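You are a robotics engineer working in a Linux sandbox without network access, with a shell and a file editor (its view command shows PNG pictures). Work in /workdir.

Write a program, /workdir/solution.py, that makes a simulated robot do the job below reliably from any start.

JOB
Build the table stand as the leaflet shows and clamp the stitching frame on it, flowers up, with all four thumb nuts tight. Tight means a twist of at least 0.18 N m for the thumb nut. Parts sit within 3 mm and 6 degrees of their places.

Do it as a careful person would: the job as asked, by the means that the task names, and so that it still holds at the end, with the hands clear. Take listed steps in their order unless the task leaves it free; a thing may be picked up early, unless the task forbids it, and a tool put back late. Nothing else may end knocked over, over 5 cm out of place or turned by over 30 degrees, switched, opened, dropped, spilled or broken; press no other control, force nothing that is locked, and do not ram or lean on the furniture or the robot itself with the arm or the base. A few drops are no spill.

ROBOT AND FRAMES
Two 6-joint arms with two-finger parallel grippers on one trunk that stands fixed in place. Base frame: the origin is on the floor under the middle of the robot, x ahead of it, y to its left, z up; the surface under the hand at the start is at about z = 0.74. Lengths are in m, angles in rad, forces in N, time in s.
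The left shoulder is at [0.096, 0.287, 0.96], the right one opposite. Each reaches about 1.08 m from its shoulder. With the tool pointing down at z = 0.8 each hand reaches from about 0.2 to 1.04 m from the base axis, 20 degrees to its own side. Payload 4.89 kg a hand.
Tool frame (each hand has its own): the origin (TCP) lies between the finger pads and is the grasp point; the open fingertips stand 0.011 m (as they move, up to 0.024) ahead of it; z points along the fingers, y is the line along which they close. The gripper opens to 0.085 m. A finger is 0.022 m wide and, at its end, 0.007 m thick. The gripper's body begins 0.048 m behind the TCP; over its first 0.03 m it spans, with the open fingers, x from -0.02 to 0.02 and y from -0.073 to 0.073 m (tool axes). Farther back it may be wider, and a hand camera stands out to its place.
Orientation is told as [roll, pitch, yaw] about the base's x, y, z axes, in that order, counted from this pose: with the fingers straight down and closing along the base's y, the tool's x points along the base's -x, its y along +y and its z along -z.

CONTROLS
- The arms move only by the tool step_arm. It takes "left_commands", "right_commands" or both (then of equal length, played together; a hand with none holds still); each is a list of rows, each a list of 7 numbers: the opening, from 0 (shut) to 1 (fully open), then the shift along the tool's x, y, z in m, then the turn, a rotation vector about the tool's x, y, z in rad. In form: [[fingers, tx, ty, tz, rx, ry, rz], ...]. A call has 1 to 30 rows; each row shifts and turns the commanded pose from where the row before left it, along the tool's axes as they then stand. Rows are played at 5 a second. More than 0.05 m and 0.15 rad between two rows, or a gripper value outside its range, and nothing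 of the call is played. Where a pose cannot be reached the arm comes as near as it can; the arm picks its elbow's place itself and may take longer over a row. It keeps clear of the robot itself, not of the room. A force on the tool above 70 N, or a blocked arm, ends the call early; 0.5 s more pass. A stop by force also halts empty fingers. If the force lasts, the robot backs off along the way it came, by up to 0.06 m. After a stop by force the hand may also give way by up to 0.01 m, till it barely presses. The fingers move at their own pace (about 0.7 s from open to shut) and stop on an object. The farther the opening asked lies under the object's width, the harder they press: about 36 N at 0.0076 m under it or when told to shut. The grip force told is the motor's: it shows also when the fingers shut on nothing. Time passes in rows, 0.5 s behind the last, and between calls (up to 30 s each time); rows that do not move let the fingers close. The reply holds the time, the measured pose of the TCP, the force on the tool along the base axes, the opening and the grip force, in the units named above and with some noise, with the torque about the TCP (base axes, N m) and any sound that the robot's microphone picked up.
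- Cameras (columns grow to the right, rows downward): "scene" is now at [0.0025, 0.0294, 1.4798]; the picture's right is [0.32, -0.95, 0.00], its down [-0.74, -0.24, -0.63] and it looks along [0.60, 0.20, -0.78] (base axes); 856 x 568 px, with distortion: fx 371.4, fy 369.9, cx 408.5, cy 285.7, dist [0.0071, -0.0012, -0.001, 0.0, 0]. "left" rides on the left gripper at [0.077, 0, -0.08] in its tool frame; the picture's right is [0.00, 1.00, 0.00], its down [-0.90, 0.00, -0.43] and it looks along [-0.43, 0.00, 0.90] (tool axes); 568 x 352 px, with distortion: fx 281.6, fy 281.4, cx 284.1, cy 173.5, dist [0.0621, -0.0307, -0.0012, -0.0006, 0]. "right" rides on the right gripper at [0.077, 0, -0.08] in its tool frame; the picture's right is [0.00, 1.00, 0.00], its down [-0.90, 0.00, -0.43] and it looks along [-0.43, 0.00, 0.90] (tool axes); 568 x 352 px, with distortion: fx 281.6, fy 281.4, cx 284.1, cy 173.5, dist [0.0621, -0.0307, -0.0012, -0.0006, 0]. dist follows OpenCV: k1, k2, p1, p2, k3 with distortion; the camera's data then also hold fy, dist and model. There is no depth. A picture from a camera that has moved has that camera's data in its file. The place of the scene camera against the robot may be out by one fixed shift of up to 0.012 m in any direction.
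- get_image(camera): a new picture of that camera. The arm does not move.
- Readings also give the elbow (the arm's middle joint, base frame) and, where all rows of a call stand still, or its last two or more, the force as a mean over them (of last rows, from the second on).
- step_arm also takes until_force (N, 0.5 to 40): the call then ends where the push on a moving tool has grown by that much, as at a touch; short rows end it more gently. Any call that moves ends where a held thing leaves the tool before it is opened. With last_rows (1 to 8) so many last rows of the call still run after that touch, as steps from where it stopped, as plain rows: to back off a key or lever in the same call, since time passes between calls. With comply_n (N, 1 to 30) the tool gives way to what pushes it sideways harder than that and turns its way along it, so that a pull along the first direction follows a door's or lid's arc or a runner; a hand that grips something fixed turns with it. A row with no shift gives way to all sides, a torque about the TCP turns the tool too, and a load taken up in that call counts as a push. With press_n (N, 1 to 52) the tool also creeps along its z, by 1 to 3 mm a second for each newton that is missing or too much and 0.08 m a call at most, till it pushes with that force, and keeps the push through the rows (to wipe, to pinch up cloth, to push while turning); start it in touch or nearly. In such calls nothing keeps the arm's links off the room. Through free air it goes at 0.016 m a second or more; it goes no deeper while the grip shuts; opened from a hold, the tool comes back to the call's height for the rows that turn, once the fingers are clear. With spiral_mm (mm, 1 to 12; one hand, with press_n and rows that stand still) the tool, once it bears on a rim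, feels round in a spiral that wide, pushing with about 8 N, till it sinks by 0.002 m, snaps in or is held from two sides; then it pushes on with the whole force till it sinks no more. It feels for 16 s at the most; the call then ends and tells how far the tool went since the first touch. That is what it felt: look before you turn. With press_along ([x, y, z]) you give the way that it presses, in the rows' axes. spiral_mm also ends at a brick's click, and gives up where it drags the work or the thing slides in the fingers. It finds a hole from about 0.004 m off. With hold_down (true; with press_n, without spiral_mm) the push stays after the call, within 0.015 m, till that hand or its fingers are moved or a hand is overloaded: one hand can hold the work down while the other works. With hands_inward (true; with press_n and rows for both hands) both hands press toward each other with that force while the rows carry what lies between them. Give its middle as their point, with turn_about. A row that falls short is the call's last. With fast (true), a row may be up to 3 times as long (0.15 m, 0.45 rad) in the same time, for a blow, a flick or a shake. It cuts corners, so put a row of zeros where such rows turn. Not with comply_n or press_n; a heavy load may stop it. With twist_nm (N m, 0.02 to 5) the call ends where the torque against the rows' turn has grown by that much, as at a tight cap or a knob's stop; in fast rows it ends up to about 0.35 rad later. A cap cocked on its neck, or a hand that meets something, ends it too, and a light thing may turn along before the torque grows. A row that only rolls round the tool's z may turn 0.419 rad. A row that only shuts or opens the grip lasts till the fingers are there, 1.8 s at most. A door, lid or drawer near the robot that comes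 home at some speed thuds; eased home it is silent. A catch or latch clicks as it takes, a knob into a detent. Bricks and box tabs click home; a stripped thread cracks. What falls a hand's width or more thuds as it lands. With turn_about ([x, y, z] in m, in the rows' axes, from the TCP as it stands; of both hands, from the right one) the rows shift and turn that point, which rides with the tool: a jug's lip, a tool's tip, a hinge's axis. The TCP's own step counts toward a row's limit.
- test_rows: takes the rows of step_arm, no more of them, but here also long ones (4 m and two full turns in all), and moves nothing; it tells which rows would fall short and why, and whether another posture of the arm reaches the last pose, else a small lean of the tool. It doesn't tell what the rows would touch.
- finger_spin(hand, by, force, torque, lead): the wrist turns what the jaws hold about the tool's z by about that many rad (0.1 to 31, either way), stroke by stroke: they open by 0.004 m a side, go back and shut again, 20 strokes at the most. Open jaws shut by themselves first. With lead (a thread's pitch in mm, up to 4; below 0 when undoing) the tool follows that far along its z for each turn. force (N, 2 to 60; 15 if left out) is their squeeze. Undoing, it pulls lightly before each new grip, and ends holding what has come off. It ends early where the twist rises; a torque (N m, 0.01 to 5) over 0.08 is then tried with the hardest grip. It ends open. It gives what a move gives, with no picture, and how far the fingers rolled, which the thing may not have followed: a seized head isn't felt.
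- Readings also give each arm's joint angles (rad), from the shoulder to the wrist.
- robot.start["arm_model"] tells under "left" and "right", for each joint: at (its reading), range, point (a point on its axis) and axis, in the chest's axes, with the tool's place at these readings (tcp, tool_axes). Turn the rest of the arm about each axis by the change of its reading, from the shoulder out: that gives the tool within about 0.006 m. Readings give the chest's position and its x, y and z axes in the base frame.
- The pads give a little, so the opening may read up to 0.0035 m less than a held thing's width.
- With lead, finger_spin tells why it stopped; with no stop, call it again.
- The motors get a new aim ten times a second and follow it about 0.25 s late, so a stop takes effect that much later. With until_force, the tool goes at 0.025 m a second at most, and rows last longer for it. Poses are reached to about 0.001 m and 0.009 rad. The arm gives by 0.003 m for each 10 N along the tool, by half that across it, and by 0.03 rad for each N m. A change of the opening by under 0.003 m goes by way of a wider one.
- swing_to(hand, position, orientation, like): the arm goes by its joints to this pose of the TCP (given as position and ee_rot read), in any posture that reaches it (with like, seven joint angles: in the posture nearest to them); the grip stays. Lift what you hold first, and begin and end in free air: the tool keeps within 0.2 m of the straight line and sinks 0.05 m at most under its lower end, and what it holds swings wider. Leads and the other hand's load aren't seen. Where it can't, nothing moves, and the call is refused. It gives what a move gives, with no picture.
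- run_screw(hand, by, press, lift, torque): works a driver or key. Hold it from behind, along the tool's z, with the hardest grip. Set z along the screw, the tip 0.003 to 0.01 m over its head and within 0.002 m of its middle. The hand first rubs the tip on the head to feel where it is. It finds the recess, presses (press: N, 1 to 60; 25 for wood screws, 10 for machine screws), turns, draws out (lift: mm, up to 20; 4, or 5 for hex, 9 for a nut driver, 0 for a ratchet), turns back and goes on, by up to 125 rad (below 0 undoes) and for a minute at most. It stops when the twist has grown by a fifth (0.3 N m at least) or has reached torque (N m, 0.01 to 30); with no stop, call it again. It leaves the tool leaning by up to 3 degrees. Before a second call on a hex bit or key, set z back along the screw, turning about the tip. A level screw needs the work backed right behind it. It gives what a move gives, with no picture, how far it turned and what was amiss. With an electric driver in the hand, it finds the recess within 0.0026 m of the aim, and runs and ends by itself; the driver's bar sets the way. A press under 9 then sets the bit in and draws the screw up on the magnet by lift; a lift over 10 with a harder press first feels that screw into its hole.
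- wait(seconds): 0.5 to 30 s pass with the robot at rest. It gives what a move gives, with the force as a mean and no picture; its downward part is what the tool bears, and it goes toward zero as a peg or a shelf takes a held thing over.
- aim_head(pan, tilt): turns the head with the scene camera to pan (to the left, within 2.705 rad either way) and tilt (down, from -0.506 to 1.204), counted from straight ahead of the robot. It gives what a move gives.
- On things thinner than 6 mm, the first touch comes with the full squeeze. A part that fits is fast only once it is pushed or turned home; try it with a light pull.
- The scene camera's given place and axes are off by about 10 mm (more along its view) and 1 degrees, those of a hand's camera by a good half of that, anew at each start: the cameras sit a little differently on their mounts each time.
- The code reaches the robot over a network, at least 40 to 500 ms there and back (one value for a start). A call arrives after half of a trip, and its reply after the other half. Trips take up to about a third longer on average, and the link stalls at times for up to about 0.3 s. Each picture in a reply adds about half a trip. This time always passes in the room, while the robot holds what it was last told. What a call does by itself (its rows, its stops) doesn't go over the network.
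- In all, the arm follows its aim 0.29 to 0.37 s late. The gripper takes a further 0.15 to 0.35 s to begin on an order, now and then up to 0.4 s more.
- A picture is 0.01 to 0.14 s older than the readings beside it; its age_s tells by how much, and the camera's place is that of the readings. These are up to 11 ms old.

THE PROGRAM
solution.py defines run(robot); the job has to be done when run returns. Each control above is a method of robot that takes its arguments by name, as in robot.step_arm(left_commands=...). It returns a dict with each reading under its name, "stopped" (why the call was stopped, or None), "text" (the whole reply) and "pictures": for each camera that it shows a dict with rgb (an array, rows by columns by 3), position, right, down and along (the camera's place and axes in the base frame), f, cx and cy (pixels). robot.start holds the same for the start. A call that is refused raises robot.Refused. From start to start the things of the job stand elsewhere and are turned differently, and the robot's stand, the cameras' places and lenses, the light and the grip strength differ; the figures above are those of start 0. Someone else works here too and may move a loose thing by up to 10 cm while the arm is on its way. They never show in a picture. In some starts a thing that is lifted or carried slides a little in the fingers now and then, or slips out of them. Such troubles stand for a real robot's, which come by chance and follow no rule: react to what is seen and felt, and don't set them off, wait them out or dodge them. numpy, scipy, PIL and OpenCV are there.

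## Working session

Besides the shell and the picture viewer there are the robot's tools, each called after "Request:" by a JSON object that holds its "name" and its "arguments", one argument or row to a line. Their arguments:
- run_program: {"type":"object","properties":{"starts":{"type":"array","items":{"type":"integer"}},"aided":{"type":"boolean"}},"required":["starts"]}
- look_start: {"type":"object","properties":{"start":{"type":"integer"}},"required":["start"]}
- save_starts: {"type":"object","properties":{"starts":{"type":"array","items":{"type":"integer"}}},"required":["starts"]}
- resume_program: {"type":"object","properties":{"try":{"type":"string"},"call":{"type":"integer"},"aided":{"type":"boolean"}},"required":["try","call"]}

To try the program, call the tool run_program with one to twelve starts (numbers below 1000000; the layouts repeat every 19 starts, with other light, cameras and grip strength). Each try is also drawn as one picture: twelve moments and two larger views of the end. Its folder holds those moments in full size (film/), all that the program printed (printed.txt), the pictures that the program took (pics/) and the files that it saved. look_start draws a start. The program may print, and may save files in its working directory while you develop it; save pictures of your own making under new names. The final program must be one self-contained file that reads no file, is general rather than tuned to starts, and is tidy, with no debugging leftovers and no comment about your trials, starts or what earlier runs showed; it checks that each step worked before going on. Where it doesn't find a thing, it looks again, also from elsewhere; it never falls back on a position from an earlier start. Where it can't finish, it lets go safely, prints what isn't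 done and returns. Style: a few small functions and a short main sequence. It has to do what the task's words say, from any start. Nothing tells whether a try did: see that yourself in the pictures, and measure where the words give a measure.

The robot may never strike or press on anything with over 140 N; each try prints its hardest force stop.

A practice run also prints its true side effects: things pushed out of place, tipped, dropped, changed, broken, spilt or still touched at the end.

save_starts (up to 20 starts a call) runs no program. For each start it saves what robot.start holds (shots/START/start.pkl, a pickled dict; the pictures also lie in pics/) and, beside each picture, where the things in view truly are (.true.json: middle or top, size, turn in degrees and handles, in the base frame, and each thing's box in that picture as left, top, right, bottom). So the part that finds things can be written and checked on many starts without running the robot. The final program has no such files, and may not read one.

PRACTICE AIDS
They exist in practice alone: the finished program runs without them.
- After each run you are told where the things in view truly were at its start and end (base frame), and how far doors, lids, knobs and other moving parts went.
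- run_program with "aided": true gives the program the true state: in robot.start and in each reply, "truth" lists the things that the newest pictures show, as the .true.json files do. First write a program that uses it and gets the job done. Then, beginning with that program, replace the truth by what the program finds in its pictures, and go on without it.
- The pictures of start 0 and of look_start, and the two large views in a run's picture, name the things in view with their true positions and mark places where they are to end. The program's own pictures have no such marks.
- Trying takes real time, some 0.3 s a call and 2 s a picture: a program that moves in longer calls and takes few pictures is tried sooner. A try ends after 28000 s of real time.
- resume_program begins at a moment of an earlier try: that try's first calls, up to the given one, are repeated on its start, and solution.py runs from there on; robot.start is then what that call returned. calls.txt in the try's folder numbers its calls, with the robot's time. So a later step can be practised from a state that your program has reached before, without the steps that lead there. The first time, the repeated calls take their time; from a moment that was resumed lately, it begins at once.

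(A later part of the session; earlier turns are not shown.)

```bash
cd /workdir && cp -r src src_027 && wc -l src/*.py && cat build.py
```

```text
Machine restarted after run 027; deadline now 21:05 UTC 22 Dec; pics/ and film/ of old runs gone
   74 src/a_geometry.py
  100 src/a_log.py
  196 src/b_shapes.py
  314 src/c_vision.py
  181 src/d_arm.py
  188 src/e_plan.py
  235 src/f_bench.py
  484 src/g_job.py
 1772 total
import glob,sys,re
src=''.join(open(f).read() for f in sorted(glob.glob('/workdir/src/[a-z]_*.py')))
args=dict(a.split('=',1) for a in sys.argv[1:] if '=' in a)
if 'final' in sys.argv:
    src=''.join(l for l in src.splitlines(True) if not l.rstrip().endswith('# dev') and not l.lstrip().startswith('log('))
else:
    src=src.replace("[], [0, 0], None, None  # dev","[], [0, 0], %r, %r  # dev"%(args.get('stop'),args.get('resume')))
src=src.replace('TRACE, DEV = [], {}','TRACE, DEV = [], '+args.get('dev','{}'))
if 'final' in sys.argv: src=src.replace('dev_offset(measure_seat(bench, view, arm.carried(view.tool), seat))','measure_seat(bench, view, arm.carried(view.tool), seat)').replace('\n        bench.get_to_know()','\n    bench.get_to_know()')
compile(src,'solution.py','exec'); open('/workdir/solution.py','w').write(src); print(len(src.splitlines()),'lines')
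```

```bash
cd /workdir && cat src/g_job.py
```

```text
# ---------------------------------------------------------------- measuring from close by

def measure(bench, part, view):
    """Correct a lying part's pose; True if it was about right. A card is seen edge on, which tells nothing along it."""
    spin = 0.2 * (part.kind not in ROUND or lean_of(part.T) > 0.2)
    score, T = bench.sight(part, [view], (0.004, 0.004, 0, 0, 0, spin))
    log('  seen', round(score, 2), pp(inv(part.T) @ T))
    dev_fit(part, T, bench.known(part))  # dev
    if score < 0.35:
        bench.lose(part)
        raise Setback(f'the {part.kind} is not where it was')
    before = part.T
    part.move_to(T @ pose((inv(T) @ before)[:3, 3] * (part.kind == 'card', 0, 0)))
    return sits(part, before)


def measure_in_hand(arm, view, jolted=False):
    """Correct where the held part sits in the fingers; False if it is not seen there. It is taken to have slid,
    or to have turned as well, only where that fits clearly better. A tall part hangs plumb unless it was jolted,
    and its slide is felt; a leg that is held by its stud may have turned round that."""
    held, fits = arm.carried(view.tool), []
    roll, yaw = 0.04 if held.kind == 'frame' else 0.002, 0.1 if arm.width < 0.6 * arm.gripped else 0.003
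    for slide, pitch in [(0, 0), (0, 0.05)][:1 + jolted] if held.kind in TALL else [(0, 0), (0.003, 0), (0.003, 0.05)]:
        changes = itertools.product((0, 1.5 * slide, 3 * slide), (0, -3 * pitch, 3 * pitch))
        starts = [shifted(view.tool, -UP * down) @ pose(turn=(0, turn, 0)) @ arm.load.T for down, turn in set(changes)]
        fits.append(best_fit(held, starts, [view], (0.002, 0.0002, slide, roll, pitch, yaw), (), view.tool))
    trust, sideways = 1.02 if jolted else 1.09, [norm((T @ inv(arm.load.T) - view.tool)[:2, 3]) for _, T in fits]
    score, T = fits[np.argmax([score / trust ** k / (1 + (sideways[k] / 0.005) ** 4) for k, (score, _) in enumerate(fits)])]
    log('  in hand', round(score, 2), pp(inv(view.tool) @ T @ inv(arm.load.T)), 'of', *[round(s, 2) for s, _ in fits])
    dev_fit(held, T, [])  # dev
    if score > 0.35 and held.kind != 'card':
        arm.load.move_to(inv(view.tool) @ T)
        if held.kind in TIPS:
            measure_tip(arm, view)
    return score > 0.35


def measure_tip(arm, view):
    """Correct the held part's swing in the fingers by its lower end alone, if that shows."""
    tip, lever = Thing(arm.load.kind, view.tool @ arm.load.T, TIPS[arm.load.kind]), norm(arm.load.T[:3, 3])
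    starts = [view.tool @ pose(turn=(0, swing / lever, 0)) @ arm.load.T for swing in np.linspace(-0.005, 0.005, 9)]
    score, T = best_fit(tip, starts, [view], (0, 0, 0, 0.0003 / lever, 0.002 / lever, 0), (), view.tool, (2, 2, 2))
    log('  tip', round(score, 2), len(view.shown(tip, ())), (inv(view.tool) @ T - arm.load.T)[:3, 3] * 1000)
    dev_fit(tip, T, [])  # dev
    if score > 0.5:
        arm.load.move_to(inv(view.tool) @ T)


def measure_stand(bench, view, hiding=()):
    """Correct the stand's pose; False if it is not where it was."""
    others = [*bench.known(bench.board), *hiding]
    stand = fit(bench.whole(bench.board), [view], (0.001, 0.001, 0, 0, 0, 0.005), others, (6, 4, 3, 2, 2))
    score = likeness(stand, [view], others)
    log('  stand', round(score, 2), len(view.shown(stand, others)), pp(inv(bench.board.T) @ stand.T, 2))
    if score > 0.33:
        bench.shift(bench.board, stand.T)
    else:
        bench.lose(bench.board)
    return score > 0.33


def measure_seat(bench, view, held, seat):
    """The seat's pose in the room, by the edges of just those parts that take the held one."""
    kind, goal = PARTS[held.kind].base, Thing(held.kind, bench.board.T @ seat)
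    bases = [thing for thing in bench.known() if thing.kind == kind and thing.is_near(goal, 0.005)]
    base = Thing(kind, bench.board.T, joined([(thing.shape, inv(bench.board.T) @ thing.T) for thing in bases], 0.003))
    others = [thing for thing in bench.known() if thing not in bases] + [held]
    fit(base, [view], (0.0003, 0.0003, 0, 0, 0, 0.02 if kind == 'chart post' else 0.001), others, (3, 2, 2))
    log('  seat', round(likeness(base, [view], others), 2), len(view.shown(base, others)), pp(inv(goal.T) @ base.T @ seat, 2))
    return base.T @ seat


def is_seen_sitting(bench, part, views):
    """Whether the pictures show the part at the pose that it is believed to have."""
    spin = 0.1 * (part.kind not in ROUND)
    fits = [bench.sight(part, views, spread) for spread in ((0.002, 0.002, 0, 0, 0, spin), (0.002, 0.002, 0.003, 0.05, 0.05, spin))]
    score, T = fits[int(fits[1][0] > 1.3 * fits[0][0])]
    log('  placed', part.kind, round(score, 2), pp(inv(part.T) @ T), 'of', *[round(s, 2) for s, _ in fits])
    dev_fit(part, T, bench.known(part))  # dev
    return score > 0.4 and sits(Thing(part.kind, T), part.T)


# ---------------------------------------------------------------- feeling a part into its seat

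TIGHT, TWIST = 0.19, 0.27


def feel_slide(arm, T, depth):
    """Touch the rim beside the opening with the load; gives how far that has slid down in the fingers."""
    rim = shifted(T, UP * depth + 0.004 * T[:3, 1])
    arm.move(shifted(rim, UP * 0.06))
    force = arm.force
    arm.play([shifted(rim, UP * z / 1000) for z in (*range(56, 12, -4), *range(12, -11, -2), -10, -10)], until_force=3)
    slide = arm.tool[2, 3] - 0.0003 * (arm.force - force)[2] - rim[2, 3] if arm.stopped else 0
    log('    slide', round(slide * 1000, 1), arm.force - force, bool(arm.stopped), arm.time)
    arm.play([shifted(arm.aim, UP * 0.004)])
    return slide


def peck(arm, T, depth, tries):
    """Dip the load into its opening, where that was seen and round about; gives the tool's end pose once it goes in."""
    lever = norm(arm.load.T[:3, 3])
    across, along = (0.0005 + 0.0015 * lever) * T[:3, 1], (0.0005 + 0.004 * lever) * np.cross(T[:3, 1], UP)
    force, steps = (3, [*range(-2, 6), 5.5, 5.5]) if arm.load.kind == 'card' else (25, [-1, 1, 3.3, 5.5, 5.5])
    for k in range(tries):
        here = shifted(T, np.sqrt(k) * (along * np.cos(2.4 * k) + across * np.sin(2.4 * k)))
        arm.move(shifted(here, UP * (depth + 0.003)), step=0.02)
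        here = shifted(here, (here - arm.tool)[:3, :3] @ arm.load.T[:3, 3] * (1, 1, 0))
        dip, torque = [shifted(here, UP * (depth - z / 1000)) for z in steps], arm.torque
        arm.play(dip, until_force=force)
        sunk, cocked = T[2, 3] + depth - arm.tool[2, 3], arm.load.kind in WIDE and norm(arm.torque - torque) > 0.13
        log('    peck', k, pp(pose(-T[:3, 3]) @ arm.tool @ inv(T) @ pose(T[:3, 3]), 2), 'F', arm.force, 'M', arm.torque - torque, arm.time)
        if sunk > 0.0033 and not cocked:
            return here
        T = shifted(T, UP * max(0, -sunk - 0.001))
    arm.play([shifted(arm.aim, UP * (arm.tool - arm.aim)[2, 3])])


def spiral(arm, T, depth):
    """Feel round on the rim for the opening; gives the tool's end pose if the load sinks in."""
    arm.move(shifted(T, UP * (max(depth, arm.tool[2, 3] - T[2, 3]) + 0.0015)), step=0.01)
    arm.play([arm.aim] * 2, press_n=9, spiral_mm=4, press_along=(-arm.aim[2, :3]).tolist())
    arm.take_up()
    log('    spiral', pp(pose(-T[:3, 3]) @ arm.tool @ inv(T) @ pose(T[:3, 3]), 2), arm.force, arm.time, tail(arm.reply))
    if arm.tool[2, 3] < T[2, 3] + depth - 0.003:
        return shifted(arm.aim, UP * (T - arm.aim)[2, 3])


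def lower(arm, T, depth):
    """Lower the load till it sits with the tool at T; False if it sticks much higher up, or if nothing bears it."""
    end, deeper = shifted(T, -0.002 * UP), shifted(T, -0.009 * UP)
    for force in (8, 18):
        arm.play(arm.between(arm.aim, end, 0.003) + [end] * 2, until_force=force)
        log('    lower', pp(pose(-T[:3, 3]) @ arm.tool @ inv(T) @ pose(T[:3, 3]), 2), arm.force, arm.torque, arm.time, bool(arm.stopped))
        if arm.tool[2, 3] < T[2, 3] + 0.002:
            break
    borne = arm.stopped or arm.force[2] > 2.5 or not arm.play(arm.between(arm.aim, deeper, 0.0015) + [deeper] * 2, until_force=3)
    log('    borne', bool(borne), (arm.tool - T)[2, 3] * 1000)
    return bool(borne) and arm.tool[2, 3] < T[2, 3] + 0.4 * depth


def find_opening(arm, T, depth):
    """The tool's end pose once the load has entered its seat, or None. A long load would only cock in a spiral."""
    if arm.load.kind in WIDE + TALL:
        return peck(arm, T, depth, 9)
    end = peck(arm, T, depth, 6)
    return spiral(arm, T, depth) if end is None else end


def insert(arm, T, depth):
    """Bring the load into a seat of this depth, with the tool to end at about T; False if it does not go in."""
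    end = find_opening(arm, T, depth)
    return end is not None and lower(arm, end, depth)


def rock_in(arm, T, depth):
    """Dip one corner of the card into the slot, slide it to the slot's end, and only then lower the other corner."""
    corners = [T @ arm.load.T @ mm(x=45 * side, yaw=90 - 90 * side) for side in BOTH]
    _, tilted, along = best((arm.spare(S := corner @ pose(turn=(0, 0.17, 0)) @ inv(corner) @ T), S, corner[:3, 0]) for corner in corners)
    end = find_opening(arm, shifted(tilted, -0.004 * along), depth)
    if end is None:
        return False
    aside = np.cross(UP, along) * (np.cross(UP, along) @ (end - tilted)[:3, 3])
    way = [shifted(S, aside + 0.002 * along + UP * (depth - 0.0055)) for S in (tilted, T)]
    arm.play(arm.between(arm.aim, way[0], 0.002) + arm.between(*way, 0.002), until_force=8)
    log('    rocked', arm.force, arm.torque)
    return lower(arm, shifted(T, aside), depth)


def spin(arm):
    """Run a loose nut two and a half turns down; False if it stops before that."""
    arm.call('finger_spin', hand=arm.side, by=15.5, force=15, torque=TWIST, lead=1)
    arm.take_up()
    arm.opening = float(arm.width)
    log('    spin', pp(arm.tool), arm.force, arm.width, arm.time, tail(arm.reply))
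    if 'nothing' in (arm.stopped or ''):
        raise Setback('the thumb nut has left the fingers')
    return not arm.stopped


def start_thread(arm, T, depth):
    """Set the nut on the stud and run it down to just over the clamp; False if no stud is felt."""
    arm.move(shifted(T, UP * (depth + 0.003)), step=0.01)
    force = arm.force
    arm.play([shifted(T, UP * (depth - z / 1000)) for z in (0, 2, 3.5, 3.5, 3.5)])
    log('    on stud', (arm.tool - T)[:3, 3] * 1000, arm.force - force)
    if (arm.tool - arm.aim)[2, 3] + 0.0003 * (arm.force - force)[2] < 0.0014:
        return False
    arm.play([shifted(T, UP * (depth - 0.002))] * 2)
    if spin(arm):
        arm.move(shifted(T, UP * 0.003))
        spin(arm)
    return True


# ---------------------------------------------------------------- picking and putting

def reach_for(bench, part, move):
    """Look at the part from close by and bring the open fingers round it; gives the tool's pose there."""
    arm = bench.use(move.arm)
    arm.opening = move.opening
    bench.go(backed(part.T @ move.hold, 0.075))
    if part.on is bench.board:
        if not measure_stand(bench, arm.look()):
            raise Setback('the stand is not where it was')
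    elif not measure(bench, part, arm.look()):
        arm.move(backed(part.T @ move.hold, 0.075))
        measure(bench, part, arm.look())
    T = part.T @ move.hold
    arm.move(backed(T, 0.05), T, until_force=8)
    return T


def grip(part, move):
    move.arm.grip(0)
    log('  gripped', round(float(move.arm.width) * 1000, 1), 'of', move.width * 1000, move.arm.force, move.arm.time, move.arm.reply.get(move.arm.side + '_finger_force'))
    if not max(move.width - 0.004, 0.0007) < move.arm.width < move.width + 0.003:
        raise Setback(f'the {part.kind} is not in the grip')


def lift(bench):
    """Raise the load a little, and take it out from under anything that stands over it."""
    arm, things = bench.arm, bench.known()
    arm.move(shifted(arm.aim, UP * 0.03), step=0.011)
    for by, heading in itertools.product((0, 0.03, 0.06), np.arange(8) * np.pi / 4):
        aside = shifted(arm.aim, by * level(heading))
        way = np.array(arm.between(arm.aim, aside, 0.01) + arm.between(aside, shifted(aside, UP * 0.1), 0.01))
        if arm.keeps_off(way, things, 0.001):
            log('   lift aside', by, heading) if by else 0  # dev
            return by and arm.move(aside, step=0.02)


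def pick(bench, part, move):
    """Grip the part and lift it off."""
    arm, T = move.arm, reach_for(bench, part, move)
    miss = pose((inv(T) @ arm.tool)[:3, 3] * (1, 0, 1), turn_of(inv(T) @ arm.tool) * (0, 1, 0))
    bench.lose(part)
    grip(part, move)
    bench.found(part, part.T)
    bench.held, arm.load, arm.gripped = part, Thing(part.kind, inv(move.hold @ miss)), float(arm.width)
    lift(bench)


def draw_back(arm, opening):
    arm.grip(opening)
    arm.move(backed(arm.aim, 0.025), backed(arm.aim, 0.085), step=0.03)


def let_go(bench, T, on=None):
    """Leave the held part at this pose and draw back."""
    arm, part = bench.arm, bench.held
    part.move_to(T)
    arm.load, bench.held, part.on = None, None, on
    draw_back(arm, max(arm.gripped + 0.008, float(arm.width)))


def line_up(bench, seat, depth, jolted):
    """Hold the part over its seat and measure both, anew if the stand has moved or the part has slid;
    gives the tool's end pose."""
    arm = bench.arm
    for attempt in range(4):
        before = arm.load.T
        bench.go(shifted(bench.board.T @ seat @ inv(before), UP * (depth + 0.06)))
        view = arm.look()
        if not measure_stand(bench, view, [arm.carried(view.tool)]):
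            bench.look_again()
            continue
        if not measure_in_hand(arm, view, jolted) and (attempt or arm.load.kind not in TALL):
            raise Setback(f'the {arm.load.kind} is not seen in the hand')
        T = dev_offset(measure_seat(bench, view, arm.carried(view.tool), seat)) @ inv(arm.load.T)
        slide = feel_slide(arm, T, depth) if arm.load.kind in TALL else 0
        if abs(slide) < 0.003:
            return shifted(T, UP * slide)
        arm.load.move_to(inv(T) @ shifted(T @ before, -slide * UP))
    raise Setback(f'the {arm.load.kind} cannot be lined up')


def put(bench, seat):
    """Fit the held part into its seat on the stand, and see that it sits there."""
    arm, part = bench.arm, bench.held
    depth, feel = PARTS[part.kind].depth / 1000, {'thumb nut': start_thread, 'card': rock_in}.get(part.kind, insert)
    if not any(feel(arm, line_up(bench, seat, depth, attempt > 0), depth) for attempt in range(4)):
        raise Setback(f'the {part.kind} does not go in')
    let_go(bench, shifted(bench.board.T @ seat, UP * 0.002 * (part.kind == 'thumb nut')), bench.board)
    if not is_seen_sitting(bench, part, bench.circle(arm, part.middle) if part.kind == 'card' else [arm.look()]):
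        bench.lose(part)
        raise Setback(f'the {part.kind} does not sit in its place')


def set_down(bench, goal):
    """Put the held part on the table, or back into its rack. One that touches down early has slid in the fingers."""
    arm = bench.arm
    for attempt in range(3):
        bench.go(shifted(goal @ inv(arm.load.T), UP * 0.08))
        measure_in_hand(arm, arm.look(), attempt > 0)
        T = goal @ inv(arm.load.T)
        if not arm.play(arm.between(arm.aim, shifted(T, UP * 0.02), 0.005), until_force=5):
            arm.load.move_to(inv(shifted(T, UP * (arm.tool - T)[2, 3])) @ goal)
        elif insert(arm, T, 0.012):
            break
    let_go(bench, goal)


def free_hand(arm):
    """Lift what the hand holds, or else open it and draw it back."""
    if arm.load:
        arm.move(shifted(arm.aim, UP * 0.045), step=0.01)
    else:
        draw_back(arm, min(max(arm.opening, float(arm.width) + 0.008), 0.085))


def recover(bench):
    """After a setback: free the hand, look at the place again, and put back what is still held."""
    arm = bench.arm
    arm.settle()
    arm.troubles.append(arm.tool)
    if bench.held and not arm.holds_on():
        bench.lose(bench.held)
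        arm.load = bench.held = None
    with contextlib.suppress(Setback):
        free_hand(arm)
    bench.look_again()
    dev_truth(bench); dev_save(bench, '')  # dev
    if bench.held:
        set_down(bench, bench.held.T)


# ---------------------------------------------------------------- the job

def nudge(bench, part):
    """Push a part that cannot be gripped as it lies to where it has more room."""
    if push := Planner(bench.arms, bench.known(part)).push(part, bench.spots):
        arm, T, way = push
        log('nudge', arm.side, pp(part.T), pp(T), way * 1000)
        bench.use(arm).opening = 0
        bench.go(backed(T, 0.05))
        arm.move(T, until_force=4)
        arm.play(arm.between(T, shifted(T, way), 0.004), until_force=4)
    bench.lose(part)


def choose(bench, kind, place):
    """The part of this kind that is easiest to move, its move, and whether that ends at the place or on the table.
    One that lies in the way at the place comes first. If none can be gripped, one is nudged."""
    goals = alike(kind, bench.board.T @ place)
    parts = [thing for thing in bench.known() if thing.kind == kind and thing.on is not bench.board]
    parts = [part for part in parts if part.gap_to(Thing(kind, goals[0])) < 0.005] or parts
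    planners = {part: Planner(bench.arms, bench.known(part)) for part in parts}
    moves = [(-move.cost, part, move) for part in parts if (move := planners[part].move(kind, part.T, goals))]
    if kind in DEV.get('nudge', []): DEV['nudge'].remove(kind); nudge(bench, parts[0]); raise Setback('dev nudge')  # dev
    if moves:
        return *best(moves)[1:], True
    for cramped, part in itertools.product((False, True), parts):
        if move := planners[part].relay(part, goals, bench.spots, bench.board.T[2, 3], cramped):
            return part, move, False
    for part in parts[:1]:
        nudge(bench, part)
    raise Setback(f'no {kind} can be taken')


def mount(bench, kind, place):
    """Take a part of this kind to this place of the stand, by way of the table if it needs another grip."""
    for _ in range(5):
        if part := bench.mounted(kind, place):
            return part
        part, move, direct = choose(bench, kind, place)
        seat = inv(bench.board.T) @ move.goal
        log(kind, pp(place, 0), direct, round(move.cost, 2), move.arm.side, pp(part.T), pp(inv(move.hold)), round(move.opening, 3), '' if direct else pp(move.goal))
        pick(bench, part, move)
        dev_drop(bench, seat); dev_fake(bench)  # dev
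        if direct:
            put(bench, seat)
            continue
        set_down(bench, move.goal)
        if not is_seen_sitting(bench, part, [move.arm.look()]):
            bench.lose(part)
            bench.look_again()
    raise Setback(f'no grip takes the {kind} to its place')


def visit(bench, part):
    """Bring the open fingers round a part that is on the stand; gives the move and the tool's pose."""
    move = Planner(bench.arms, bench.known(part)).move(part.kind, part.T, part.T[None])
    if not move:
        raise Setback(f'the {part.kind} on the stand cannot be reached')
    log('visit', part.kind, round(move.cost, 2), move.arm.side)
    return move, reach_for(bench, part, move)


def square_up(bench, clamp):
    """Straighten a loose clamp on its stud by gripping it once."""
    move, _ = visit(bench, clamp)
    grip(clamp, move)
    draw_back(move.arm, move.width + 0.008)


def twist(nut, move, T, torque):
    """Turn the nut by up to half a turn with the hardest grip; True if it resists with this torque."""
    arm = move.arm
    arm.move(T @ pose(turn=UP * (arm.posture(T)[1] - 1.5)))
    grip(nut, move)
    before = arm.tool  # dev
    arm.play([arm.aim @ pose(turn=UP * angle) for angle in np.linspace(0.1, 3, 30)], twist_nm=torque)
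    resists = 'torque grew' in (arm.stopped or '')
    log('TW', torque, resists, 'by %.2f' % turn_of(inv(before) @ arm.tool)[2], arm.force, arm.torque[2])
    arm.grip(move.width + 0.01)
    return resists


def tighten(bench, nut, place):
    """Turn a nut that is on its stud down till it is tight, then a little more if the grip is strong enough."""
    nut.move_to(bench.board.T @ place @ mm(z=1))
    move, T = visit(bench, nut)
    bench.lose(nut)
    if not any(twist(nut, move, T, TIGHT) for _ in range(8)):
        raise Setback('the nut does not get tight')
    twist(nut, move, T, TWIST)
    dev_twist(move.arm, T)  # dev
    bench.found(nut, bench.board.T @ place)
    nut.on = bench.board
    draw_back(move.arm, move.arm.opening)


def fasten(bench, kind, place):
    """Run a nut down this stud, straighten the clamp under it, and make it tight."""
    nut = mount(bench, kind, place)
    square_up(bench, min((t for t in bench.known() if t.kind == 'toe clamp'), key=lambda t: norm(t.middle - nut.middle)))
    tighten(bench, nut, place)


def build(bench, left):
    """Work through the steps, and strike each off once it is done."""
    if not dev_restore(bench):  # dev
        bench.get_to_know()
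    dev_lay(bench)  # dev
    for kind, places in STEPS:
        step, bench.begun[kind] = fasten if kind == 'thumb nut' else mount, places
        for place in sorted(places, key=lambda T: -norm((bench.board.T @ T)[:3, 3] - bench.arms[0].foot)):
            if RESUME and bench.mounted(kind, place): left.remove(kind); continue  # dev
            if kind not in DEV.get('only', [kind]): continue  # dev
            dev_save(bench, kind)  # dev
            if kind in (STOP_AT, DEV.get('stop')): raise Setback('stop')  # dev
            keep_trying(lambda: step(bench, kind, place), lambda: recover(bench), 8)
            left.remove(kind)
    dev_save(bench, kind)  # dev
    dev_end(bench)  # dev


def inspect(bench):
    """The parts that pictures from all sides do not show in their places, not even from close by."""
    def in_doubt(part, views):
        near = bench.shows(part, views)
        return near and not any(is_seen_sitting(bench, part, [view]) for view in near)

    views = bench.circle(bench.arms[0], bench.board.middle + 0.07 * UP)
    bench.shift(bench.board, bench.sight(bench.board, views)[1])
    parts = [part for part in bench.known() if part.on is bench.board and in_doubt(part, views)]
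    return [part.kind for part in parts if in_doubt(part, bench.circle(bench.arms[0], part.middle))]


def withdraw(bench):
    """Put back what is held, and take both hands clear."""
    with contextlib.suppress(Setback):
        bench.arm.settle()
        free_hand(bench.arm)
        if bench.held:
            set_down(bench, bench.held.T)
    with contextlib.suppress(Setback):
        bench.use(None)


def run(robot):
    robot = dev_start(robot)  # dev
    bench = Bench(robot)
    left = [kind for kind, places in STEPS for _ in places]
    try:
        build(bench, left)
        left = inspect(bench)
    except Setback as setback:
        print('stopped:', setback)
    withdraw(bench)
    print('not done: ' + ', '.join(left) if left else 'the stand is built and the frame is clamped')
```

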